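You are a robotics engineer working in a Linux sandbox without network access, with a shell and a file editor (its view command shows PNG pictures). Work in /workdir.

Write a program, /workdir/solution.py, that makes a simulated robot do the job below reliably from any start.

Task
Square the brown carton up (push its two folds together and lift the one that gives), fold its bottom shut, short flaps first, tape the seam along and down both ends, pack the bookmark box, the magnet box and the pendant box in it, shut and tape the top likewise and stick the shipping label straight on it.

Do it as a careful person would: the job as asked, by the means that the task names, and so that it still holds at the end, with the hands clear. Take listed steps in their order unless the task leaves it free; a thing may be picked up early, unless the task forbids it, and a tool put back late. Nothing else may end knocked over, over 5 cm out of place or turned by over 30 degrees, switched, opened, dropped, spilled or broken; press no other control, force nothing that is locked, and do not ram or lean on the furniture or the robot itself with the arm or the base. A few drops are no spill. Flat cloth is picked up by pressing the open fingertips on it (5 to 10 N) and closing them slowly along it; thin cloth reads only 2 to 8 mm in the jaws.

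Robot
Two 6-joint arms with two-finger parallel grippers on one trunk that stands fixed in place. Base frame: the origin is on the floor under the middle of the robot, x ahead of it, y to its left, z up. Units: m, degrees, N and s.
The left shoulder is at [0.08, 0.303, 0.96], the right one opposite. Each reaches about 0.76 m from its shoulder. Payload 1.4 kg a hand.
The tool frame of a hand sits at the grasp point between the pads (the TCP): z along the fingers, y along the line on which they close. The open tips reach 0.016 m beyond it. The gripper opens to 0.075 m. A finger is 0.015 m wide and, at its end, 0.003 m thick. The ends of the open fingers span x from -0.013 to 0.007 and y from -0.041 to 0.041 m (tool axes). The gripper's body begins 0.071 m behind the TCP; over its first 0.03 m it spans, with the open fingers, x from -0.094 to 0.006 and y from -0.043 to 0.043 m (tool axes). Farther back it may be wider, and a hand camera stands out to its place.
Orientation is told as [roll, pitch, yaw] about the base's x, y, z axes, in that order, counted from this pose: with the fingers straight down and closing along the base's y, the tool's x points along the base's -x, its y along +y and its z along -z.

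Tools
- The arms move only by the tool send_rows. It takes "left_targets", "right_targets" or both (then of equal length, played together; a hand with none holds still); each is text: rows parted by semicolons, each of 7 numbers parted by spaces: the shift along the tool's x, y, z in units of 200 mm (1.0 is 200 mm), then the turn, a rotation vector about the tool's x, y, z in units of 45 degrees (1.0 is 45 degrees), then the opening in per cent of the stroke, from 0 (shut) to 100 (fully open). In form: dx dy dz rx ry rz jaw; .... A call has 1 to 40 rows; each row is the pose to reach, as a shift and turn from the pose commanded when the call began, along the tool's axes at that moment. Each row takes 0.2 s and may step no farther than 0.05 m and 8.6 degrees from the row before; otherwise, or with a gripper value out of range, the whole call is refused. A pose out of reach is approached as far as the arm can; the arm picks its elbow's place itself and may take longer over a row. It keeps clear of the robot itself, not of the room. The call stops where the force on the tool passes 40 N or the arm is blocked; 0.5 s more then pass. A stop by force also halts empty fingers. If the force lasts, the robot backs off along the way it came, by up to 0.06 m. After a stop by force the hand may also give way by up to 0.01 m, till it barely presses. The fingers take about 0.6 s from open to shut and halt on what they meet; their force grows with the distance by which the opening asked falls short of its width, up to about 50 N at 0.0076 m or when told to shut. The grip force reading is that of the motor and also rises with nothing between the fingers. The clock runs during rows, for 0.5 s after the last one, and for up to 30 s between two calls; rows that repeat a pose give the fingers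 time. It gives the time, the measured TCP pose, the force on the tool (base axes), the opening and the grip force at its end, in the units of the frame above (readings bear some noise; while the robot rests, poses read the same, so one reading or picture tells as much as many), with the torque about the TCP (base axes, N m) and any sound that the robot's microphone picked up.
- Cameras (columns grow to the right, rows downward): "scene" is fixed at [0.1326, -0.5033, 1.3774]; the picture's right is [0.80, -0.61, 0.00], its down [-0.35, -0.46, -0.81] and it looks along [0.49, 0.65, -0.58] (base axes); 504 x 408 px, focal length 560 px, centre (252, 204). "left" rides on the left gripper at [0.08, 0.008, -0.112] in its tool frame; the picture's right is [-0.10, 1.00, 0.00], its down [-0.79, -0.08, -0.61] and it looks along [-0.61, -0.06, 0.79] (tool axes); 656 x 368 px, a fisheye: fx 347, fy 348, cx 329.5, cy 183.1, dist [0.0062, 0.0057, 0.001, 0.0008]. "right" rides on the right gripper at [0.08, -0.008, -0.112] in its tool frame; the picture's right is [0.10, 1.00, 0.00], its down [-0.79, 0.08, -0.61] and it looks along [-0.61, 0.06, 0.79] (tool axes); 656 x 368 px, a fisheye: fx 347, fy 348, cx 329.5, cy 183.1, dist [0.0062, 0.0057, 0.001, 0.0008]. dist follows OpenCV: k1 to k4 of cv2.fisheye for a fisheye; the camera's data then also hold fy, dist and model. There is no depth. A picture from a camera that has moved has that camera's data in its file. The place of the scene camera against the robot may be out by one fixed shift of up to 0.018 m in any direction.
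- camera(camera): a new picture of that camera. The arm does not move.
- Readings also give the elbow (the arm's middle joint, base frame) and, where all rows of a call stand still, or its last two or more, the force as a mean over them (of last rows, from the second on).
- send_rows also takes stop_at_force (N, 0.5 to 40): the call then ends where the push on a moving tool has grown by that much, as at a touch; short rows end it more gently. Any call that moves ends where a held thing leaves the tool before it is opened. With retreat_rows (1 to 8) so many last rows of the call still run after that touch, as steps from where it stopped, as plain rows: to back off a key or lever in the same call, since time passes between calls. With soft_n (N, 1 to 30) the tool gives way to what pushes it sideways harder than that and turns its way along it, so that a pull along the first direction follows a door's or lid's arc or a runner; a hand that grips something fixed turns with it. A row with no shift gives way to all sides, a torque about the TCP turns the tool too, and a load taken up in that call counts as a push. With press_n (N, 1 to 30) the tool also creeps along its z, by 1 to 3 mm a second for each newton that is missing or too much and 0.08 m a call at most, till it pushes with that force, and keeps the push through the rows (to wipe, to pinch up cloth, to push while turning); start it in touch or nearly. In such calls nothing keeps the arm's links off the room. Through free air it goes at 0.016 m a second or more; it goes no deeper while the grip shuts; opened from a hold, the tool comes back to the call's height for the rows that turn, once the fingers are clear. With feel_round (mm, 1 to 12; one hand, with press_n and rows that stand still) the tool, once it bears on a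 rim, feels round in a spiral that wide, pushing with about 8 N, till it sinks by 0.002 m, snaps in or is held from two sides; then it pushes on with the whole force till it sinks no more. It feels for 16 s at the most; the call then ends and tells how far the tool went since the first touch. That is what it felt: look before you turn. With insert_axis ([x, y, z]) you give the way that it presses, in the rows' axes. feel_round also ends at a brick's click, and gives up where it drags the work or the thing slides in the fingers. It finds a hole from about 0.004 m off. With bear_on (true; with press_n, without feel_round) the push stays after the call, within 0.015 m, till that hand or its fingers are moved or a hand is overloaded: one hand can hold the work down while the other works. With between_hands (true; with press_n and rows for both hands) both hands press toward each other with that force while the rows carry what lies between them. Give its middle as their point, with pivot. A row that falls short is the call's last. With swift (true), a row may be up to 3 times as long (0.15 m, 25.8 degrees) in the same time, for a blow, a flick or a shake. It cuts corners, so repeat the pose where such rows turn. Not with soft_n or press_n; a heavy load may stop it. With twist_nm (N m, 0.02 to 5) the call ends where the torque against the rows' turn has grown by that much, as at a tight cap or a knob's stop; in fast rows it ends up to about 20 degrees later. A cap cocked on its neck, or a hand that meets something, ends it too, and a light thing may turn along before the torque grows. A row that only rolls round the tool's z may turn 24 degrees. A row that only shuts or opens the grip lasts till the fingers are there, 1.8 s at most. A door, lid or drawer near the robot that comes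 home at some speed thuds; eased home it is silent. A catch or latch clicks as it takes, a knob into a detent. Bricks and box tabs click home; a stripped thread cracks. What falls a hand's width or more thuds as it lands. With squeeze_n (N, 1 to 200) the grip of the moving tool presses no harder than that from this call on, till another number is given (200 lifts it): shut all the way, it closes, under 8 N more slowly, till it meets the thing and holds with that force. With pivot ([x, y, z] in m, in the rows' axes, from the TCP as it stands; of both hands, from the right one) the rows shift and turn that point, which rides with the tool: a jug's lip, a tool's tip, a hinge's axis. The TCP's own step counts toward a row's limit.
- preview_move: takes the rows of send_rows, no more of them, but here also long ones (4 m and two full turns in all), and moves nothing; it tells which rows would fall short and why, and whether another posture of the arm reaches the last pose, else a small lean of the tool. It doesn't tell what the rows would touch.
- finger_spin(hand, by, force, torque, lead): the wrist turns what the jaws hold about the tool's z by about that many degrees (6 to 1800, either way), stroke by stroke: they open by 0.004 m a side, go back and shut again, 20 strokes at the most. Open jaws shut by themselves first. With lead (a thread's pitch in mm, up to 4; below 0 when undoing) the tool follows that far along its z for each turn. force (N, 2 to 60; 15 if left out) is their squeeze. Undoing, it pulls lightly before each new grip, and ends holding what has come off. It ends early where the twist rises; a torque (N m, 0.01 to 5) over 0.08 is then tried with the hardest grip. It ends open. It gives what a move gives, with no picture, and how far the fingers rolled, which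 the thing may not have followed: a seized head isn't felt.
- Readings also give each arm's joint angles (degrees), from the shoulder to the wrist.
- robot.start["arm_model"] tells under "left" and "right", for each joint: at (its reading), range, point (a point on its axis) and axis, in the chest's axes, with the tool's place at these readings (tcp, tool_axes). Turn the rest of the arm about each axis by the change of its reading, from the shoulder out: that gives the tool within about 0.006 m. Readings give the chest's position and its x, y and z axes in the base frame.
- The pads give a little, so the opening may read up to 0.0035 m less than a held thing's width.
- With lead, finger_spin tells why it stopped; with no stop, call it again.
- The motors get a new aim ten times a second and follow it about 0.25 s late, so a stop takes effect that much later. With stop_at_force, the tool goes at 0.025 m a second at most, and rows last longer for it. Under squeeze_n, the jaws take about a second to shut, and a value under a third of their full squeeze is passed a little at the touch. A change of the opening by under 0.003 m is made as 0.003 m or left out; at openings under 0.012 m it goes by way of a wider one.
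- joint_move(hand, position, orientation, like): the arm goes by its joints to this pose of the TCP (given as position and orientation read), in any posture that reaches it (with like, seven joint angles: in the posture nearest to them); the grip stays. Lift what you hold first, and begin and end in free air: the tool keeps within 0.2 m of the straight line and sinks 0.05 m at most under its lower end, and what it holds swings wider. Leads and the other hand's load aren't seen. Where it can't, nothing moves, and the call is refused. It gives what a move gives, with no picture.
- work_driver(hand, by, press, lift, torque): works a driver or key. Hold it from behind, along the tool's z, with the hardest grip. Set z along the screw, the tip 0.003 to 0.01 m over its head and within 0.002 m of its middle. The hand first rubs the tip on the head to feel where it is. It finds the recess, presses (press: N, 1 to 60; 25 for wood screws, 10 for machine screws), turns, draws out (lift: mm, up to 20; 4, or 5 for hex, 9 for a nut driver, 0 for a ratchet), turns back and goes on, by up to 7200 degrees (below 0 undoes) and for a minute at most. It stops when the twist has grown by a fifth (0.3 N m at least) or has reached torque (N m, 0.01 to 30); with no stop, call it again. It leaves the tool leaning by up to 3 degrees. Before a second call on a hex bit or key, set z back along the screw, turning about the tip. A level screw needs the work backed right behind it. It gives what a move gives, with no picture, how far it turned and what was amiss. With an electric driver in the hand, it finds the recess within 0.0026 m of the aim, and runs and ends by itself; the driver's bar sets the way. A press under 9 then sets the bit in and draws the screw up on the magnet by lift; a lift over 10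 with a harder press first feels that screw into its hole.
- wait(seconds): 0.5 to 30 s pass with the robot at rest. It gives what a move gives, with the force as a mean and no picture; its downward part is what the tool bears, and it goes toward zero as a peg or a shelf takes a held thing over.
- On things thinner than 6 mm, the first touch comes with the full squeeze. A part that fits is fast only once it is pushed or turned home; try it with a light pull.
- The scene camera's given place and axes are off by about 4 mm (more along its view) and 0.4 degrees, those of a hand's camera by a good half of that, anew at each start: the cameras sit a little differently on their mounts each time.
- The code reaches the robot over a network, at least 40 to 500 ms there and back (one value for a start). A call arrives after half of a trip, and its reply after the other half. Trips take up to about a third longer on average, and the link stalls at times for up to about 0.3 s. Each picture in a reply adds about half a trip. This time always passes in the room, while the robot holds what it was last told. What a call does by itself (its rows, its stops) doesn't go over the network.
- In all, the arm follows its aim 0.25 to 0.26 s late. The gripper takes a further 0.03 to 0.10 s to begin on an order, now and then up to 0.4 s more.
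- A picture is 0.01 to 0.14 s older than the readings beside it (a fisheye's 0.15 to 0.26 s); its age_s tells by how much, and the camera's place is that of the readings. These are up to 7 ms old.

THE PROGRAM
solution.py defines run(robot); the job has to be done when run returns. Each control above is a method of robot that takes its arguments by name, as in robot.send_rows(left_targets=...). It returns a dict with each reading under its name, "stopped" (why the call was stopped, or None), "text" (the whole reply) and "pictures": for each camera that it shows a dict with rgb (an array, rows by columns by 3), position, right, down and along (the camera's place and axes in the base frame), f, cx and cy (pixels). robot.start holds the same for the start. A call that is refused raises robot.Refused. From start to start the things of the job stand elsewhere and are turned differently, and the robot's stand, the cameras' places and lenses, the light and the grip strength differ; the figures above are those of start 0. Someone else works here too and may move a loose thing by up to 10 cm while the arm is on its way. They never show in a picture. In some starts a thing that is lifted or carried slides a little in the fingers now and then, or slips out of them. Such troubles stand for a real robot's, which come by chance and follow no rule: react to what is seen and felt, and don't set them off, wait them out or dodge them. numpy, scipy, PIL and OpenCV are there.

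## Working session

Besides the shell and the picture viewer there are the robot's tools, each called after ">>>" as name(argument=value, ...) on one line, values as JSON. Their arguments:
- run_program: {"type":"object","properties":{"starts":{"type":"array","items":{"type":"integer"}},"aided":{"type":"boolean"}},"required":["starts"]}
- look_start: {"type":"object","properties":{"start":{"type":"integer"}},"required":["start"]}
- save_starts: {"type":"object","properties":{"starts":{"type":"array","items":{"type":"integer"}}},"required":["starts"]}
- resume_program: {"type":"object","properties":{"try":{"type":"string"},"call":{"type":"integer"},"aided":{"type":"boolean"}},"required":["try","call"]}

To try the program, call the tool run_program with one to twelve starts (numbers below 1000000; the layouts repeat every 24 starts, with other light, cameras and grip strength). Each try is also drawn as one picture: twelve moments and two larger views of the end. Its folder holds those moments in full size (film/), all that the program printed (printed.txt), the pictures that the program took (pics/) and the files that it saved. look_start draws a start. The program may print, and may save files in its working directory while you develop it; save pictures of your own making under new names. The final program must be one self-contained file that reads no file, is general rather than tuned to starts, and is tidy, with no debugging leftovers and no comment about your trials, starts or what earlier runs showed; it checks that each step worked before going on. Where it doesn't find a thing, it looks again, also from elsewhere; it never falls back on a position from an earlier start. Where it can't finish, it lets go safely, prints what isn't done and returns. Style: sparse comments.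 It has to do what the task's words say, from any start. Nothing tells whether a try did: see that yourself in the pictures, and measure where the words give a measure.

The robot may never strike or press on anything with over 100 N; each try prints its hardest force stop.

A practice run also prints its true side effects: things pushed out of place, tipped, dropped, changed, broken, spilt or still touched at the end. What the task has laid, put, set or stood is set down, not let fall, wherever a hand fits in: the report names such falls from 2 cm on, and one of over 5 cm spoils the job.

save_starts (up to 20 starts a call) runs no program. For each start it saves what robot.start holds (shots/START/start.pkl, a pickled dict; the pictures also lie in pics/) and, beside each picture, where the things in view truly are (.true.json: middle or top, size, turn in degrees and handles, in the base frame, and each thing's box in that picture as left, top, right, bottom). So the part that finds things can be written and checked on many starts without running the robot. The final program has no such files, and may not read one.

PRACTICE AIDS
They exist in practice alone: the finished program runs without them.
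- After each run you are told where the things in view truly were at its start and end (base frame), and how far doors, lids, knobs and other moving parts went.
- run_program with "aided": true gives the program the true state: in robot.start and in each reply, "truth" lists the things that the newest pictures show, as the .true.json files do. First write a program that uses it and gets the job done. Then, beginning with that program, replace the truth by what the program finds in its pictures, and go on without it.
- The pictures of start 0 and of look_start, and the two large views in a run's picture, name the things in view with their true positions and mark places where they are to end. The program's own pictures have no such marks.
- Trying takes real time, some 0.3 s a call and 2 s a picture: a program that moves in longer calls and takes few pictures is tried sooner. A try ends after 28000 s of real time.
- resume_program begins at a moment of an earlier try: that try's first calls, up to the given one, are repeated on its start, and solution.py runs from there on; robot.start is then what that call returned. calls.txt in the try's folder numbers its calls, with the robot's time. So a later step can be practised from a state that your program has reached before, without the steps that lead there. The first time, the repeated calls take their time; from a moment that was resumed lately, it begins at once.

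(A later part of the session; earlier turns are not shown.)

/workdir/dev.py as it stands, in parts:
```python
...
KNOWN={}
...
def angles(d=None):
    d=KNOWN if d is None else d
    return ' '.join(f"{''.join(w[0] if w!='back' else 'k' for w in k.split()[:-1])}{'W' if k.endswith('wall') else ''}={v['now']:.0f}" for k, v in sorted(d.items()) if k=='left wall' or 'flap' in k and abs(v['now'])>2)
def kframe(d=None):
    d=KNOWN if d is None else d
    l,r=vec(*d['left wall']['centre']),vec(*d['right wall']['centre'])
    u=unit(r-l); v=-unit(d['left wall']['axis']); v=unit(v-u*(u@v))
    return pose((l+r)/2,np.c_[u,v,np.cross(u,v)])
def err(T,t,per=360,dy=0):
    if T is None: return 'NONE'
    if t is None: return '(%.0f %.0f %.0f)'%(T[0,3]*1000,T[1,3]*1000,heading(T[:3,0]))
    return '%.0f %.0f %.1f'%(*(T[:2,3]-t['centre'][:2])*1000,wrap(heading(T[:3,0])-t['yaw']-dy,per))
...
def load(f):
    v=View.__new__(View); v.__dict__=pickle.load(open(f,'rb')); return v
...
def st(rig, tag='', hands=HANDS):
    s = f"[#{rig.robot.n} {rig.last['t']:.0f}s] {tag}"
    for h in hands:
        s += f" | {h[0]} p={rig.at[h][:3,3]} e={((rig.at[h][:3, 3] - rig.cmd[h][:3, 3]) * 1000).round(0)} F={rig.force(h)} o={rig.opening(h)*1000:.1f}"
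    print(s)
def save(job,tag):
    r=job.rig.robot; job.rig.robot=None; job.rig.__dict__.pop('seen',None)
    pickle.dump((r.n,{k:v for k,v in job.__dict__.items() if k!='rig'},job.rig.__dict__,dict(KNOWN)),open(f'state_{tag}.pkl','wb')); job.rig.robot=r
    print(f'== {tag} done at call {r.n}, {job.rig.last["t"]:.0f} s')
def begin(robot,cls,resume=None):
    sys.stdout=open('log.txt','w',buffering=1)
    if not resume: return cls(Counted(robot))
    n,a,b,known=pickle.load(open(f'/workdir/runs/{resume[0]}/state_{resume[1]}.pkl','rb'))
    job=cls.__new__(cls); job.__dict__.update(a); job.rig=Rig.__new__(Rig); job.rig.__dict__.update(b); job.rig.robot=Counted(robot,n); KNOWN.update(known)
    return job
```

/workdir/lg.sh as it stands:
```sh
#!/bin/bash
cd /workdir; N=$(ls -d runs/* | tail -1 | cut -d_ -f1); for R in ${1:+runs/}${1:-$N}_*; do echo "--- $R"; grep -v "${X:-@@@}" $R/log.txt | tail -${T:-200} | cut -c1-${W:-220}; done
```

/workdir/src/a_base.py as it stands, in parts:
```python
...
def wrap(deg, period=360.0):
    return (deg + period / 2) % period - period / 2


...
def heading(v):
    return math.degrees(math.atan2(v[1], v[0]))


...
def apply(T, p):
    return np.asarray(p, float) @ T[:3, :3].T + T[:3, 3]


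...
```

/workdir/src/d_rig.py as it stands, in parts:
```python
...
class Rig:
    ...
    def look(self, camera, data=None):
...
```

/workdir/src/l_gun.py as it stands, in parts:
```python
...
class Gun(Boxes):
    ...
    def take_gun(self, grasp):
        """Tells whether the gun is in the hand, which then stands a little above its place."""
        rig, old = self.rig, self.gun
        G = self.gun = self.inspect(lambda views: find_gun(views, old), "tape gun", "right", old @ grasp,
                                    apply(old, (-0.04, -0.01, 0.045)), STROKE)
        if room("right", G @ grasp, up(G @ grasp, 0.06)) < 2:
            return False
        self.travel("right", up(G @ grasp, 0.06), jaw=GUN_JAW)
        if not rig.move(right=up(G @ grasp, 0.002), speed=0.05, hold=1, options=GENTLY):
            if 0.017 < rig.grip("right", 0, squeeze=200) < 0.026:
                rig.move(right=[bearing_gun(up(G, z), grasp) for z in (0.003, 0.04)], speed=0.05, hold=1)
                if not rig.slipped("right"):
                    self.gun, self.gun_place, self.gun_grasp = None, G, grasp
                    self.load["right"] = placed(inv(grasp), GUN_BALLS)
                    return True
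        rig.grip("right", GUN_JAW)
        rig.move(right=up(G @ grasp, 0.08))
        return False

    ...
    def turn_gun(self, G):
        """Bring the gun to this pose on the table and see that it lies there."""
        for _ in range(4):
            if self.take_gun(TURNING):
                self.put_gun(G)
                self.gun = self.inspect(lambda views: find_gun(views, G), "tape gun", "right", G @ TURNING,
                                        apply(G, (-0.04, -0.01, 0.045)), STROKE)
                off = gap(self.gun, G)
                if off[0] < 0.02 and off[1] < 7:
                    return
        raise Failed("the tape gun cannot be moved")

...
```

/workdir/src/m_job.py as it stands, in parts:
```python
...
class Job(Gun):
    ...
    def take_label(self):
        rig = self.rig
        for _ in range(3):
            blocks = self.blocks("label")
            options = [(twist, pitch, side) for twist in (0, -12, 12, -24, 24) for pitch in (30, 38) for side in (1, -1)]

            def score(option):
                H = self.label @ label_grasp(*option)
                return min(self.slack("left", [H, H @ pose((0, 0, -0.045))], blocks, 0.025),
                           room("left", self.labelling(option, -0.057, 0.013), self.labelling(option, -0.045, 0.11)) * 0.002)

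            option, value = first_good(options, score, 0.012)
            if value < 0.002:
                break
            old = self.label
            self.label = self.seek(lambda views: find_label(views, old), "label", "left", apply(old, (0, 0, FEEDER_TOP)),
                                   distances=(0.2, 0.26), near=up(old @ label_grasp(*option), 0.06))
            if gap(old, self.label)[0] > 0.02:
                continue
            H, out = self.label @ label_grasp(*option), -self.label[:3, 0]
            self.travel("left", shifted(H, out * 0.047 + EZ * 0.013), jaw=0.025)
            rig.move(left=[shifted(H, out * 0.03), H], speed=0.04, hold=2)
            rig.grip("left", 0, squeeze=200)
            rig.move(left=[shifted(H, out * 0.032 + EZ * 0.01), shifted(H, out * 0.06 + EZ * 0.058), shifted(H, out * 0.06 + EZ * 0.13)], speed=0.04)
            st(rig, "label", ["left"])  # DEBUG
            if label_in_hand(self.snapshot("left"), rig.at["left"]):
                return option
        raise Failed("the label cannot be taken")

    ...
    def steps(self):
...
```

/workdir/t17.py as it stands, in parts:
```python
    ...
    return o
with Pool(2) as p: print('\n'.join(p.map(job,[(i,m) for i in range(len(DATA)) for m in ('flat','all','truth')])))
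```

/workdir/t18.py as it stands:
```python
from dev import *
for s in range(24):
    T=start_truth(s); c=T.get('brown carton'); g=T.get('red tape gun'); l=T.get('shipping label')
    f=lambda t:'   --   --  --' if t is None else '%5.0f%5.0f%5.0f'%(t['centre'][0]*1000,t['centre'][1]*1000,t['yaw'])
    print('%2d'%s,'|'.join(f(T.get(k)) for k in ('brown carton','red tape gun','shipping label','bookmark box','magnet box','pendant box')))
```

```bash
cd /workdir && cat >> dev.py <<'EOF'
def report(job):
    s='   '
    K=KNOWN
    if job.carton is not None and job.form is None: s+='flat '+err(job.carton,K.get('brown carton'))
    elif job.carton is not None:
        try:
            T=kframe(); d=apply(inv(job.carton),T[:3,3])*1000
            s+='carton true-in-frame %s yaw %.1f z-axis %s'%(d.round(0),wrap(heading(T[:3,0])-heading(job.carton[:3,0]),180),T[:3,2].round(2))
        except Exception as e: s+=repr(e)
    s+=' '+angles()+' | '+' '.join(k[0]+' '+err(T,K.get(k+' box'),90)+' |' for k,T in job.boxes.items())+' gun '+err(job.gun,K.get('red tape gun'))
    print(s)
def devrun(robot,resume=None,upto=99,before=None):
    job=begin(robot,Job,resume); job.report=None; del job.report
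    first=0 if not resume else int(resume[1])+1
    try:
        if before: before(job)
        for i,(name,step) in enumerate(job.steps()):
            if first<=i<=upto:
                t=time.process_time(); print('--',i,name)
                step(); job.rig.look('scene'); report(job); print('   cpu %.0f'%(time.process_time()-t)); save(job,str(i))
    except Exception:
        print(traceback.format_exc()[-900:]); st(job.rig,'END'); job.rig.look('scene'); report(job)
    return job
EOF
cat > solution.py <<'EOF'
import sys; sys.path.insert(0,'/workdir')
from dev import *
def run(robot):
    devrun(robot)
EOF
python3 t18.py | head -30
```

```text
 0   449  169  -68|   --   --  --|  638  317  -88|  506  342   -5|  456  446  106|  677  143  -54
 1   359  -75  -83|   --   --  --|  540  128 -110|  398  344   74|  403  149 -177|  579  -71   59
 2   387  -99  -88|   --   --  --|  649  108 -101|  514  237  109|  372  143   20|  520   79  164
 3   396  -34  -89|   --   --  --|  563   77  -55|  454  222   93|  348  168   49|  577 -185   68
 4    --   --  --|   --   --  --|  649  190  -75|  491  227    0|  386  135 -134|  547  106   30
 5    --   --  --|   --   --  --|  643  242  -87|  465  306  -47|  335  264  115|  671  118  124
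 6   463   -2  -78|  580 -464    4|  728  212  -67|  568  233  -91|  447  265   39|  676  -68   87
 7   463  -38  -65|   --   --  --|  593  274  -87|  497  217  -86|  415  173  -87|  624   85  -85
 8   376 -109  -71|   --   --  --|  641   85  -63|  515  172 -111|  349  135   18|  585 -110 -163
 9    --   --  --|  583 -516    2|  685  110  -90|  528  163   90|  430   71  -69|  714 -157  -85
10   495 -102  -81|   --   --  --|  540  227 -113|  375  253  161|  380   98   -7|  673  -86 -177
11   435  -55  -90|  483 -466    2|  585  160  -90|  450  175  -93|  344  240    9|  613 -103   92
12   435   -5  -90|   --   --  --|  585  210  -90|  373  164   -6|  326  285   40|  451  324 -140
13   418 -168  -98|   --   --  --|  595  138  -93|  469   26    7|  397  139   37|  674  -15 -102
14   395  -93  -96|  462 -475   10|  558   91 -113|  389  255 -167|  371   95  -91|  568 -226   36
15   369  -98  -69|   --   --  --|  525  185  -85|  422  183  -93|  280  183  173|  547    6   54
16    --   --  --|   --   --  --|  657  132 -103|  525  204   79|  408  182   73|  696 -126 -119
17    --   --  --|   --   --  --|  611   96  -97|  521  255  140|  355  126   80|  461  125   95
18   446  -99  -74|   --   --  --|  591  194  -93|  443  173  104|  319  195  -89|  604   66  -29
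19   435   -5  -90|   --   --  --|  585  210  -90|  498  222   97|  325  236  -41|  606  106   83
20    --   --  --|   --   --  --|  635  210  -90|  432  315   77|  400  180   -6|  544  267  -76
21    --   --  --|   --   --  --|  534  174  -78|  429  165  -74|  310  154  -19|  591 -165  159
22   375 -382 -135|  119 -707  -43|  633 -336 -135|  544 -112  131|  453 -155   74|  489 -544 -113
23   471 -139  -85|   --   --  --|  681  124 -113|  508  138  102|  399  131  -82|  640  -86  145
```

>>> run_program(starts=[1], aided=true)

```text
start 1: the program ran to its end; ended at 137 s after 79 calls; force stops 0; side effects: none; picture: runs/053_start1/film.png
truly, at the start (base frame, m): brown carton middle [0.359, -0.075, 0.742], turned -83.0 degrees; bookmark box middle [0.398, 0.344, 0.751], turned 74.0 degrees; brown carton inside top [0.315, -0.081, 0.818], turned -83.0 degrees; magnet box middle [0.403, 0.149, 0.755], turned -177.0 degrees; pendant box middle [0.579, -0.071, 0.757], turned 59.0 degrees; shipping label middle [0.54, 0.128, 0.815], turned -110.0 degrees; brown carton left bottom flap middle [0.27, -0.051, 0.748], turned to 0.0 degrees (shut 90.0, open 0.0); brown carton left wall middle [0.354, -0.04, 0.748], turned to 2.0 degrees (shut 90.0, open 0.0); brown carton front bottom flap middle [0.271, -0.087, 0.742], turned to 0.0 degrees (shut 90.0, open 0.0); brown carton back wall middle [0.378, -0.224, 0.751], turned to 178.0 degrees (shut 90.0, open 0.0); brown carton back bottom flap middle [0.29, -0.235, 0.751], turned to 0.0 degrees (shut 90.0, open 0.0); brown carton left top flap middle [0.439, -0.03, 0.748], turned to 0.0 degrees (shut 90.0, open 0.0); brown carton front top flap middle [0.447, -0.064, 0.742], turned to 0.0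 degrees (shut 90.0, open 0.0); brown carton right bottom flap middle [0.298, -0.27, 0.744], turned to -0.0 degrees (shut 90.0, open 0.0); brown carton right wall middle [0.383, -0.259, 0.744], turned to 2.0 degrees (shut 90.0, open 0.0); brown carton back top flap middle [0.466, -0.212, 0.751], turned to 0.0 degrees (shut 90.0, open 0.0)
truly, at the end (base frame, m): bookmark box middle [0.398, 0.344, 0.751], turned 74.0 degrees; brown carton inside top [0.315, -0.081, 0.818], turned -83.0 degrees; magnet box middle [0.403, 0.149, 0.755], turned -177.0 degrees; pendant box middle [0.579, -0.071, 0.757], turned 59.0 degrees; shipping label middle [0.54, 0.128, 0.815], turned -110.0 degrees; red tape gun middle [0.442, -0.443, 0.769], turned -9.0 degrees; brown carton right bottom flap middle [0.298, -0.27, 0.744], turned to -0.0 degrees (shut 90.0, open 0.0); brown carton right wall middle [0.383, -0.259, 0.744], turned to 2.0 degrees (shut 90.0, open 0.0); brown carton back bottom flap middle [0.29, -0.235, 0.751], turned to 0.0 degrees (shut 90.0, open 0.0); brown carton back wall middle [0.378, -0.224, 0.751], turned to 178.0 degrees (shut 90.0, open 0.0); brown carton right top flap middle [0.467, -0.248, 0.744], turned to -0.0 degrees (shut 90.0, open 0.0); brown carton back top flap middle [0.466, -0.212, 0.751], turned to 0.0 degrees (shut 90.0, open 0.0); label feeder middle [0.564, 0.119, 0.777], turned -110.0 degrees; brown carton front bottom flap middle [0.271, -0.087, 0.742], turned to 0.0 degrees (shut 90.0, open 0.0); brown carton left bottom flap middle [0.27, -0.051, 0.748], turned to 0.0 degrees (shut 90.0, open 0.0); brown carton left top flap middle [0.439, -0.03, 0.748], turned to 0.0 degrees (shut 90.0, open 0.0)
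truly, parts that move: brown carton left bottom flap turns from 90 (shut) to 0 (open) degrees: 0 at the start, 0 to 0 on the way, 0 at the end; brown carton left wall turns from 90 (shut) to 0 (open) degrees: 2 at the start, 2 to 2 on the way, 2 at the end; brown carton front bottom flap turns from 90 (shut) to 0 (open) degrees: 0 at the start, 0 to 0 on the way, 0 at the end; brown carton back wall turns from 90 (shut) to 0 (open) degrees: 178 at the start, 178 to 178 on the way, 178 at the end; brown carton back bottom flap turns from 90 (shut) to 0 (open) degrees: 0 at the start, 0 to 0 on the way, 0 at the end; brown carton left top flap turns from 90 (shut) to 0 (open) degrees: 0 at the start, 0 to 0 on the way, 0 at the end; brown carton front top flap turns from 90 (shut) to 0 (open) degrees: 0 at the start, 0 to 0 on the way, 0 at the end; brown carton right bottom flap turns from 90 (shut) to 0 (open) degrees: -0 at the start, -0 to -0 on the way, -0 at the end
```

```bash
cd /workdir && ./lg.sh
```

```text
--- runs/053_start1
-- 0 finding the things
  calib [0.8, 0.6, 0.9, 0.6, 0.9, 0.7, 0.9, 0.5, 0.6, 1.2, 0.7, 0.9, 0.7, 0.7, 0.6, 0.7, 0.7, 0.6, 0.5, 0.5, 0.4]
  calib [0.8, 0.6, 0.9, 0.6, 0.9, 0.7, 0.8, 0.5, 0.6, 1.2, 0.6, 0.9, 0.6, 0.7, 0.6, 0.7, 0.7, 0.6, 0.5, 0.5, 0.4]
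  calib [0.8, 0.6, 1.0, 0.6, 0.9, 0.7, 0.8, 0.5, 0.6, 1.2, 0.7, 0.9, 0.7, 0.7, 0.6, 0.6, 0.7, 0.6, 0.5, 0.5, 0.4]
   flat -5 6 1.2 lW=2 | b -9 9 0.3 | m -3 8 0.2 | p -6 5 1.0 | gun -1 9 1.4
   cpu 34
== 0 done at call 74, 124 s
-- 1 making room
views, old), "tape gun", "right", old @ grasp,
                                              ~~~~~~~~^^^^^^^^^^^^
  File "/workdir/src/g_things.py", line 89, in find_gun
    T, score = search(views, "red", TABLE + 0.048, stencil, 0.18, np.arange(-180, 180, 5), near, spread)
               ~~~~~~^^^^^^^^^^^^^^^^^^^^^^^^^^^^^^^^^^^^^^^^^^^^^^^^^^^^^^^^^^^^^^^^^^^^^^^^^^^^^^^^^^^
  File "/workdir/src/f_fit.py", line 25, in search
    image, seen, cells = level_map(views, [v.field(colour, 5) for v in views], z, low, high)
                         ~~~~~~~~~^^^^^^^^^^^^^^^^^^^^^^^^^^^^^^^^^^^^^^^^^^^^^^^^^^^^^^^^^^
  File "/workdir/src/f_fit.py", line 8, in level_map
    xs, ys = np.arange(low[0], high[0], GRID), np.arange(low[1], high[1], GRID)
             ~~~~~~~~~^^^^^^^^^^^^^^^^^^^^^^^
ValueError: The truth value of an array with more than one element is ambiguous. Use a.any() or a.all()

[#78 137s] END | l p=[0.367 0.278 1.033] e=[-0. -0. -1.] F=[-0.1 -0.5  0.1] o=0.0 | r p=[ 0.338 -0.431  0.893] e=[ 4.  2. -0.] F=[-0.3 -0.3  1.3] o=0.0
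   flat -5 6 1.2 lW=2 | b -9 9 0.3 | m -3 8 0.2 | p -6 5 1.0 | gun -1 9 1.4
```

```bash
cd /workdir && sed -i 's/find_gun(views, old)/find_gun(views, old[:3, 3])/; s/find_gun(views, G)/find_gun(views, G[:3, 3])/' src/l_gun.py && sed -i 's/find_label(views, old)/find_label(views, old[:3, 3])/' src/m_job.py && python3 - <<'EOF'
import re
s=open('dev.py').read()
s=s.replace("print(traceback.format_exc()[-900:]);","print('\\n'.join(l for l in traceback.format_exc().splitlines() if l.startswith('  File') or not l.startswith(' '))[-700:]);")
open('dev.py','w').write(s)
EOF
cat > go.sh <<'EOF'
#!/bin/bash
# go.sh [rundir tag [upto]]
cd /workdir
if [ -z "$1" ]; then A=""; else R=$(basename $(ls -d runs/$1_* | head -1)); [ -n "$4" ] && R=$1_start$4; A=",('$R','$2'),${3:-99}"; python3 -c "
import sys; sys.path.insert(0,'/workdir')
from dev import *
print('$R call',pickle.load(open('/workdir/runs/$R/state_$2.pkl','rb'))[0])"; fi
cat > solution.py <<E
import sys; sys.path.insert(0,'/workdir')
from dev import *
def run(robot):
    devrun(robot$A)
E
EOF
chmod +x go.sh; ./go.sh 053 0
```

```text
053_start1 call 74
```

>>> resume_program(try="053_start1", call=74, aided=true)

```text
start 1: the program ran to its end; ended at 301 s after 99 calls; force stops 1, the hardest at 56 N; side effects: none; picture: runs/054_start1/film.png
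truly, at the start (base frame, m): brown carton middle [0.359, -0.075, 0.742], turned -83.0 degrees; bookmark box middle [0.398, 0.344, 0.751], turned 74.0 degrees; brown carton inside top [0.315, -0.081, 0.818], turned -83.0 degrees; magnet box middle [0.403, 0.149, 0.755], turned -177.0 degrees; pendant box middle [0.579, -0.071, 0.757], turned 59.0 degrees; shipping label middle [0.54, 0.128, 0.815], turned -110.0 degrees; brown carton left bottom flap middle [0.27, -0.051, 0.748], turned to 0.0 degrees (shut 90.0, open 0.0); brown carton left wall middle [0.354, -0.04, 0.748], turned to 2.0 degrees (shut 90.0, open 0.0); brown carton front bottom flap middle [0.271, -0.087, 0.742], turned to 0.0 degrees (shut 90.0, open 0.0); brown carton back wall middle [0.378, -0.224, 0.751], turned to 178.0 degrees (shut 90.0, open 0.0); brown carton back bottom flap middle [0.29, -0.235, 0.751], turned to 0.0 degrees (shut 90.0, open 0.0); brown carton left top flap middle [0.439, -0.03, 0.748], turned to 0.0 degrees (shut 90.0, open 0.0); brown carton front top flap middle [0.447, -0.064, 0.742], turned to 0.0 degrees (shut 90.0, open 0.0); brown carton right bottom flap middle [0.298, -0.27, 0.744], turned to -0.0 degrees (shut 90.0, open 0.0); brown carton right wall middle [0.383, -0.259, 0.744], turned to 2.0 degrees (shut 90.0, open 0.0); brown carton back top flap middle [0.466, -0.212, 0.751], turned to 0.0 degrees (shut 90.0, open 0.0)
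truly, at the end (base frame, m): brown carton middle [0.356, -0.061, 0.742], turned -85.0 degrees; bookmark box middle [0.398, 0.344, 0.751], turned 74.0 degrees; brown carton inside top [0.312, -0.065, 0.819], turned -85.0 degrees; magnet box middle [0.403, 0.149, 0.755], turned -177.0 degrees; pendant box middle [0.582, -0.261, 0.757], turned 7.0 degrees; shipping label middle [0.54, 0.128, 0.815], turned -110.0 degrees; brown carton left wall middle [0.352, -0.017, 0.78], turned to 27.7 degrees (shut 90.0, open 0.0); brown carton left bottom flap middle [0.267, -0.024, 0.78], turned to 0.1 degrees (shut 90.0, open 0.0); brown carton back bottom flap middle [0.28, -0.201, 0.816], turned to -0.0 degrees (shut 90.0, open 0.0); brown carton left top flap middle [0.437, -0.009, 0.78], turned to 0.1 degrees (shut 90.0, open 0.0); brown carton front bottom flap middle [0.267, -0.069, 0.742], turned to -0.1 degrees (shut 90.0, open 0.0); brown carton right bottom flap middle [0.287, -0.245, 0.777], turned to 0.0 degrees (shut 90.0, open 0.0); brown carton back wall middle [0.368, -0.193, 0.815], turned to 152.3 degrees (shut 90.0, open 0.0); brown carton back top flap middle [0.456, -0.185, 0.815], turned to -0.0 degrees (shut 90.0, open 0.0); brown carton right wall middle [0.372, -0.238, 0.777], turned to 27.7 degrees (shut 90.0, open 0.0); label feeder middle [0.564, 0.119, 0.777], turned -110.0 degrees
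truly, parts that move: brown carton left bottom flap turns from 90 (shut) to 0 (open) degrees: 0 at the start, 0 to 0.1 on the way, 0.1 at the end; brown carton left wall turns from 90 (shut) to 0 (open) degrees: 2 at the start, 2 to 83.1 on the way, 27.7 at the end; brown carton front bottom flap turns from 90 (shut) to 0 (open) degrees: 0 at the start, -0.1 to 0 on the way, -0.1 at the end; brown carton back wall turns from 90 (shut) to 0 (open) degrees: 178 at the start, 96.9 to 178 on the way, 152.3 at the end; brown carton back bottom flap turns from 90 (shut) to 0 (open) degrees: 0 at the start, 0 to 0 on the way, -0 at the end; brown carton left top flap turns from 90 (shut) to 0 (open) degrees: 0 at the start, 0 to 0.1 on the way, 0.1 at the end; brown carton front top flap turns from 90 (shut) to 0 (open) degrees: 0 at the start, 0 to 0.3 on the way, 0.3 at the end; brown carton right bottom flap turns from 90 (shut) to 0 (open) degrees: -0 at the start, -0 to -0 on the way, 0 at the end
```

```bash
cd /workdir && ./lg.sh
```

```text
--- runs/054_start1
-- 1 making room
   flat -7 6 1.3 lW=2 | b -9 9 0.3 | m -3 8 0.2 | p 3 11 -7.0 | gun 4 3 0.9
   cpu 13
== 1 done at call 116, 207 s
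-- 2 squaring the carton up
   felt {'left': (np.float64(0.0003965926966005284), np.float64(-0.00019999999999999792)), 'right': (np.float64(-0.0004978599181528764), np.float64(-0.003799999999999997))}
[#133 228s] (2, 0) | l p=[0.331 0.061 0.758] e=[-2. -0.  0.] F=[-4.3  4.2  7.5] o=0.0 | r p=[ 0.389 -0.326  0.763] e=[-1. -1. -1.] F=[ 2.5 -1.1 -1.2] o=0.0
       lW=2
[#135 230s] (2, 7) | l p=[0.333 0.059 0.759] e=[ -8.  19. -14.] F=[-2.4  6.5  1.3] o=0.0 | r p=[ 0.386 -0.323  0.762] e=[  8. -18.  -6.] F=[ 1.9 -6.8  2.5] o=0.0
       lW=2
[#137 232s] (8, np.float64(8.0)) | l p=[0.334 0.059 0.759] e=[ -9.  21. -16.] F=[-1.2  7.2  0.9] o=0.0 | r p=[ 0.386 -0.322  0.777] e=[ 10. -21.  -8.] F=[ 1.2 -7.  -2.6] o=0.0
       lW=2
[#139 234s] (8, np.float64(12.5)) | l p=[0.334 0.058 0.76 ] e=[-12.  32. -26.] F=[-2.7 11.8  0.1] o=0.0 | r p=[ 0.386 -0.32   0.779] e=[ 17. -31. -10.] F=[  0.7 -10.4   0. ] o=0.0
       lW=2
[#141 236s] (8, np.float64(17.0)) | l p=[0.337 0.058 0.761] e=[-13.  45. -37.] F=[-3.6 16.1 -0.5] o=0.0 | r p=[ 0.384 -0.318  0.78 ] e=[ 22. -40. -15.] F=[  3.2 -16.    0. ] o=0.0
       lW=2
[#143 238s] (8, np.float64(21.5)) | l p=[0.338 0.056 0.762] e=[-15.  54. -48.] F=[-2.8 18.6  0.3] o=0.0 | r p=[ 0.383 -0.317  0.78 ] e=[ 28. -50. -21.] F=[  1.5 -18.1   2.5] o=0.0
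       lW=9
[#145 240s] (8, np.float64(26.0)) | l p=[0.34  0.054 0.764] e=[-15.  63. -60.] F=[-2.  22.7 -1.1] o=0.0 | r p=[ 0.381 -0.316  0.78 ] e=[ 33. -59. -27.] F=[  2.8 -23.1   1.2] o=0.0
       lW=9
[#147 243s] (35, 7) | l p=[0.338 0.061 0.759] e=[ -3.  20. -14.] F=[-0.8  6.5  0.3] o=0.0 | r p=[ 0.384 -0.297  0.843] e=[ 10. -16.  -5.] F=[ 2.7 -6.4 -0.1] o=0.0
       lW=34
   span 0.3748480185974788 0.35936665315176275
   !#149 {'stopped in row 17 (left hand)': 'the force on the tool passed its limit at 56 N (the readings are from after the stop); the commanded pose is now the measured one', 'stopped': 'stopped in row 17 (le
[#149 247s] (86, 3) | l p=[0.336 0.034 0.757] e=[0. 0. 0.] F=[-0.8  1.7  4.7] o=0.0 | r p=[ 0.38  -0.224  0.909] e=[0. 0. 0.] F=[ 1.  -2.5  3.6] o=0.0
       lW=83
      fit right [11.4  2.7 -3.6 17.6  0. ] 7/62
      fit right [-107.     5.9   -2.2   73.6   -0. ] 35/94
      fit scene [ 92.4 -39.6  -0.8  30.8 156.2] 51/136
      fit right [-64.3  25.5 -23.5  38.1 -16.7] 52/119
      fit scene [-35.7 -14.2  -6.9  21.2 -40.3] 108/162
      fit left [-57.4  12.7   2.7  44.4  18.7] 43/88
      fit left [-56.   17.    4.7  15.6  -9. ] 63/99
Traceback (most recent call last):
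  File "/workdir/dev.py", line 91, in devrun
  File "/workdir/src/m_job.py", line 147, in square
dev.Failed: the carton does not square up
[#172 301s] END | l p=[0.307 0.019 1.016] e=[ 1.  1. -3.] F=[-2.4  0.9 -0.5] o=0.0 | r p=[ 0.144 -0.207  1.027] e=[-2.  3.  1.] F=[ 0.8 -0.6  0.1] o=0.0
   carton true-in-frame [42.  7. 38.] yaw 1.4 z-axis [ 0.   -0.01  1.  ] lW=28 | b -9 9 0.3 | m -3 8 0.2 | p 3 11 -7.0 | gun 4 3 0.9
```

```bash
cd /workdir && grep -n "^#149" -A14 runs/054_start1/texts.txt | cut -c1-330; sed -n 1,200p runs/054_start1/calls.txt | grep -n "^ *1[45][0-9]" | cut -c1-200 | head -20; grep -n "def raise\|def clamp\|def slide\|def roll" -A28 olddev.py | head -120
```

```text
1192:#149 send_rows t: 246.7
1193-left_position: [0.3372, 0.0247, 0.7613]
1194-left_orientation: [-35.1, -17.6, 20.3]
1195-left_force: [-0.8, 1.7, 4.7]
1196-left_torque: [0.04, 0.02, -0.01]
1197-left_opening: 0.0
1198-left_gripper_force: 41.4
1199-left_joint angles: [37.1, 29.7, 0.0, 138.2, -26.2, 84.2, 53.8]
1200-left_elbow: [0.1799, 0.209, 1.1889]
1201-right_position: [0.3804, -0.2276, 0.908]
1202-right_orientation: [25.7, -20.6, -8.0]
1203-right_force: [1.0, -2.5, 3.6]
1204-right_torque: [0.01, -0.01, 0.05]
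1205-right_opening: 0.0
1206-right_gripper_force: 0.0
140:140 234.1 s camera
141:141 235.8 s send_rows
142:142 235.9 s camera
143:143 237.7 s send_rows
144:144 237.8 s camera
145:145 239.5 s send_rows
146:146 239.6 s camera
147:147 242.6 s send_rows
148:148 242.7 s camera
149:149 246.7 s send_rows
150:150 246.8 s camera
151:151 250.3 s send_rows
152:152 253.0 s send_rows
153:153 255.8 s send_rows
154:154 276.5 s wait
155:155 280.4 s send_rows
156:156 284.5 s send_rows
157:157 285.6 s wait
158:158 285.6 s camera
159:159 287.8 s send_rows
151:def clamp(h,gam,dl,side,at=(0,0),gap=0):
152-    n=EX if h=='left' else -EX
153-    z=n*cos(gam)+vec(0,sin(dl),-cos(dl))*sin(gam)
154-    return tip(vec(0,*at)-n*(0.1135+gap),aim(z,n*side),x=0.007 if side>0 else -0.013)
155-def plan_clamp(h,path,at,jaw=0.06,dls=range(-180,180,5)):
156-    B=blocks(); best=(-1e9,)
157-    for side,gam in ((1,20),(1,12),(-1,30),(-1,26),(-1,18)):
158-        for dl in dls:
159-            H=clamp(h,gam,dl,side,at); m=99
160-            for K in path:
161-                m=min(m,room(h,K@H))
162-                if m<best[0]: break
163-            else:
164-                m=min(m,min(clearance(arm_balls(h,K@H,jaw),B) for K in path)*1000)
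165-                if m>best[0]: best=(m,gam,dl,side)
166-    return best
167:def roll_path(K0,c1,yaw1,ang,top=0.90,n=7):
168-    # ang about u (right-handed); ends level at c1
169-    y0=heading(K0[:3,0]); P=[]
170-    for s in np.linspace(0,1,n):
171-        R=rot(EZ,wrap(yaw1-y0)*s)@K0[:3,:3]@rot(EX,ang*s); c=K0[:3,3]*(1-s)+np.asarray(c1)*s
172-        low=abs(R[2,1])*0.1262+abs(R[2,2])*0.0785
173-        P.append(pose((c[0],c[1],TABLE+low+0.015),R))
174-    return [K0]+P+[shifted(P[-1],-EZ*0.015)]
175-def kblock(K,half=(0.1135,0.1262,0.0785)): return Block(K,half)
176-def go(rig,h,T,extra=(),jaw=None,load=None):
177-    r=rig.move(**{h:free_way(rig,h,T,blocks()+list(extra),load,jaw)},speed=0.2,turn=40,jaw=jaw)
178-    if r: print('STOP in go',h,r); raise Failed(r)
179-def carry(rig,P,at=(0,0),F=7,jaw=0.06,name=None,dls=range(-180,180,5)):
180-    K0=P[0]; H={}
181-    for h in HANDS:
182-        b=plan_clamp(h,P,at,jaw,dls); print('   clamp',h,np.round(b,1)); H[h]=b[1:]
183-        if b[0]<2: raise Failed('no clamp')
184-    ps=lambda h,K,g=0:K@clamp(h,*H[h],at,g)
185-    for h in HANDS: go(rig,h,ps(h,K0,0.025),[kblock(K0)],jaw)
186-    def pr(h,K,F):
187-        n=K[:3,0]*(1 if h=='left' else -1); T=ps(h,K); return pushing(h,T,(n*F+EZ*0.4,apply(T,(0,0,0.016))))
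188-    rig.move(**{h:[ps(h,K0,0.002),pr(h,K0,F)] for h in HANDS},speed=0.04,hold=2); st(rig,'clamped'); ksnap(rig,name and name+'0')
189-    m=len(P)//2+1
190-    for i,part in enumerate((P[1:m],P[m:])):
191-        rig.move(**{h:[pr(h,K,F) for K in part] for h in HANDS},speed=0.08,turn=25,hold=1); st(rig,'carried'); ksnap(rig,name and name+str(i+1))
192-    rig.move(**{h:[ps(h,P[-1],0.002),ps(h,P[-1],0.025)] for h in HANDS},speed=0.04)
193-    return ksnap(rig,name and name+'3')
194-def ftool(C,h,tilt,pitch=20,skew=12):
195-    s=1 if h=='left' else -1; u,v=C[:3,0],C[:3,1]
```

View /workdir/runs/054_start1/film.png

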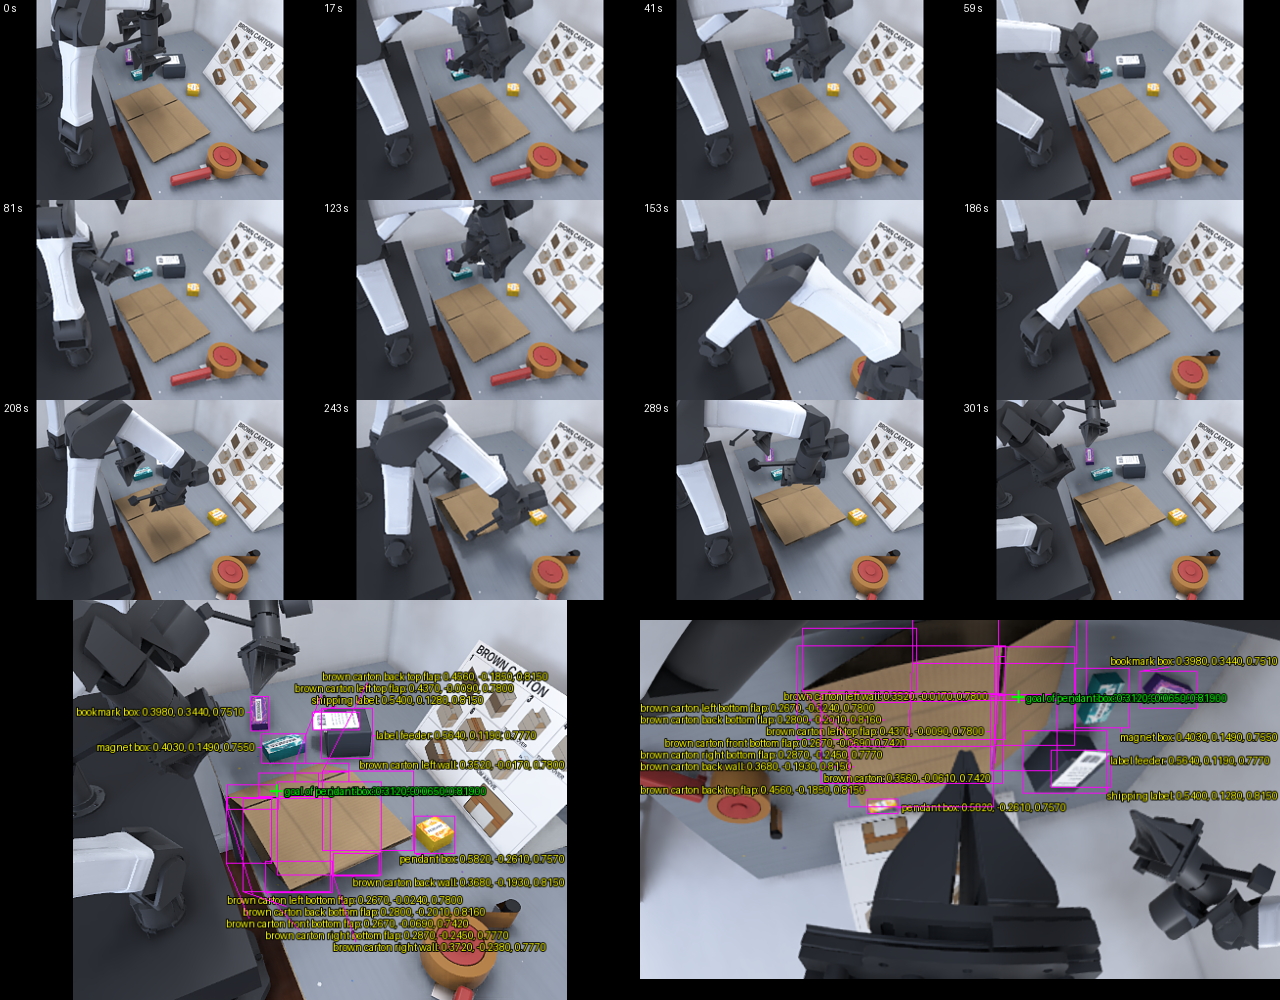

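```bash
cd /workdir && sed -n 194,262p olddev.py | cut -c1-240; grep -n "^#149" -A24 runs/054_start1/texts.txt | tail -9 | cut -c1-400
```

```text
def ftool(C,h,tilt,pitch=20,skew=12):
    s=1 if h=='left' else -1; u,v=C[:3,0],C[:3,1]
    return rot(EZ,s*skew)@rot(u,pitch)@aim(-EZ*cos(tilt)+s*u*sin(tilt),-v)
def fpose(C,h,a,z,tilt,pitch=20,skew=12,d=0.016):
    R=ftool(C,h,tilt,pitch,skew); s=1 if h=='left' else -1
    c=vec(0.007,0.003*np.sign(R[:,1]@C[:3,0]*s),d)
    return pose(apply(C,(a,0,z))-R@c,R)
def touch(rig,goals,most=12):
    # goals: hand -> pose about 4 mm over the table; returns how far under it each hand met the table
    rig.move(**{h:shifted(T,EZ*0.004) for h,T in goals.items()},speed=0.08)
    rig.move(**goals,speed=0.02,hold=1)
    f0={h:rig.force(h)[2] for h in goals}; lag0={h:rig.at[h][2,3]-rig.cmd[h][2,3] for h in goals}; out={}
    for i in range(1,most):
        todo=[h for h in goals if h not in out]
        if not todo: break
        rig.move(**{h:shifted(goals[h],-EZ*0.001*i) for h in todo},hold=1)
        for h in todo:
            lag=rig.at[h][2,3]-rig.cmd[h][2,3]-lag0[h]; f=rig.force(h)[2]-f0[h]
            print('   ',h[0],i,round((rig.at[h][2,3]-goals[h][2,3])*1000,1),round(lag*1000,1),round(f,1))
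            if lag>0.0012 and f>2 or f>7: out[h]=(rig.at[h][2,3]-goals[h][2,3],rig.cmd[h][2,3]-goals[h][2,3])
    return out
def square(rig,C,C1,zb=0.0063):
    TL,TR=30,24
    for h,a,t in (('right',0.276,TR),('left',-0.12,TL)):
        go(rig,h,fpose(C,h,a,0.04,t),jaw=0)
    o=touch(rig,{'left':fpose(C,'left',-0.12,0.0028+0.003,TL),'right':fpose(C,'right',0.276,0.0023+0.003,TR)}); st(rig,'table')
    dz={'left':o['left'][1]+0.003+0.001,'right':o['right'][0]+0.003}; print(o)
    C=C@pose((-0.01,0,0))
    L=lambda C,a,z,t=TL:fpose(C,'left',a,z+dz['left'],t)
    Rr=lambda C,a,z,t=TR:fpose(C,'right',a,z+dz['right'],t)
    want=Rr(C,0.28,0.0023+zb)
    for i in range(2):
        rig.move(left=L(C,-0.11,0.0028),right=[Rr(C,0.284-0.002*i,0.0023+zb)],speed=0.03,hold=1)
        e=rig.at['right'][2,3]-want[2,3]; dz['right']-=e; print('e',e)
    def g(th,F,tl=30,C=C,zl=0.0028):
        u=C[:3,0]; a,z=0.15*cos(th),0.15*(sin(th)-sin(2)); w=unit(u*(0.22+a)+EZ*z)
        A,B=L(C,-0.11,zl,tl),Rr(C,0.11+a,0.0023+zb+z); tp=lambda T:apply(T,(0.007,0,0.016))
        return pushing('left',A,(u*F*np.dot(w,u),tp(A))),pushing('right',B,(-w*F,tp(B)))
    for seq in ([(2,0)],[(2,6)],[(8,8)],[(8,11)],[(8,14)],[(8,17)],[(8,20)],[(8,25)],[(14,16),(20,12),(30,9),(40,7),(50,5),(60,4),(70,3),(80,3),(86,3,35)],[(86,3,35,blend(C,C1,s),0.008) for s in (0,0.5,1)]):
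        if len(seq)==1 and KNOWN.get('left wall',{'now':0})['now']>5: continue
        P=[g(*s) for s in seq]
        rig.move(left=[p[0] for p in P],right=[p[1] for p in P],speed=0.06 if len(seq)>1 else 0.03,hold=2)
        st(rig,str(seq[-1][:2])); v,d=snap(rig,'left')
        if rig.last['stopped'] or seq==[(8,25)] and KNOWN['left wall']['now']<4: raise Failed('stop')
    return overbend(rig,C1,dz)
def overbend(rig,C1,dz):
    L=lambda C,a,z,t=30:fpose(C,'left',a,z+dz['left'],t)
    u=C1[:3,0]
    def corner(th,F,t=-40,lift=0):
        p=apply(C1,(0.1115+0.15*cos(th)+0.003,0,0.004+0.15*sin(th)+0.003+lift))
        dirn=unit(-EZ*cos(max(0,115-th))-u*sin(max(0,115-th)))
        return pushing('right',tip(p,ftool(C1,'right',t,28,0),0.003),(dirn*F,p))
    rig.move(right=[corner(88,4),corner(97,6)],hold=2,speed=0.04); snap(rig,'left')
    rig.move(left=[L(C1,-0.15,0.04,35),L(C1,-0.26,0.15,35)]); snap(rig,'left')
    rig.move(right=[corner(t,6) for t in (105,115,125,134)],speed=0.05); rig.wait(15); st(rig,f'over',['right']); snap(rig,'left')
    rig.move(right=[corner(t,3) for t in (125,115,105)]+[shifted(corner(95,0),u*0.01+EZ*0.04)],speed=0.05)
    return ksnap(rig)
def kq(rig,name=None):
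    d={}
    for c in ('scene','left','right'):
        v=rig.look(c); d.update(truth(rig.seen))
        if name and c=='scene': keep(v,name)
        if 'left wall' in d and 'right wall' in d: return kframe(d)
def kp(K): return f"c={K[:3,3].round(3)} yaw={heading(K[:3,0]):.0f} uz={K[2,0]:.2f} vz={K[2,1]:.2f} "+angles({k:x for k,x in KNOWN.items() if k=='left wall' or abs(x.get('now',0))>2 and 'flap' in k})
def level(K): return flat_pose(K[0,3],K[1,3],heading(K[:3,0]))
def hinge(C,h,p,pitch,F=0,g=0,tilt=30,skew=0):
    # C: level frame (x=u); p: point on the carton's middle plane
    n=C[:3,0]*(1 if h=='left' else -1); R=ftool(C,h,tilt,pitch,skew)
    c=vec(-0.003,0.003*np.sign(R[:,1]@n),0.016); q=p-n*(0.1135+g); T=pose(q-R@c,R)
1208-right_elbow: [0.0942, -0.3001, 1.224]
1209-left joints allow a turn about the tool's z of: [180.0, -60.0]
1210-right joints allow a turn about the tool's z of: [110.0, -130.0]
1211-chest position: [0.0001, -0.0001, 0.96]
1212-chest axes: [[1.0, -0.0001, 0.0001], [0.0001, 1.0, 0.0], [-0.0001, 0.0, 1.0]]
1213-stops so far: 1, the hardest at 56 N
1214-stopped in row 17 (left hand): the force on the tool passed its limit at 56 N (the readings are from after the stop); the commanded pose is now the measured one
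1215-#151 send_rows t: 250.3
1216-left_position: [0.3372, 0.0247, 0.7614]
```

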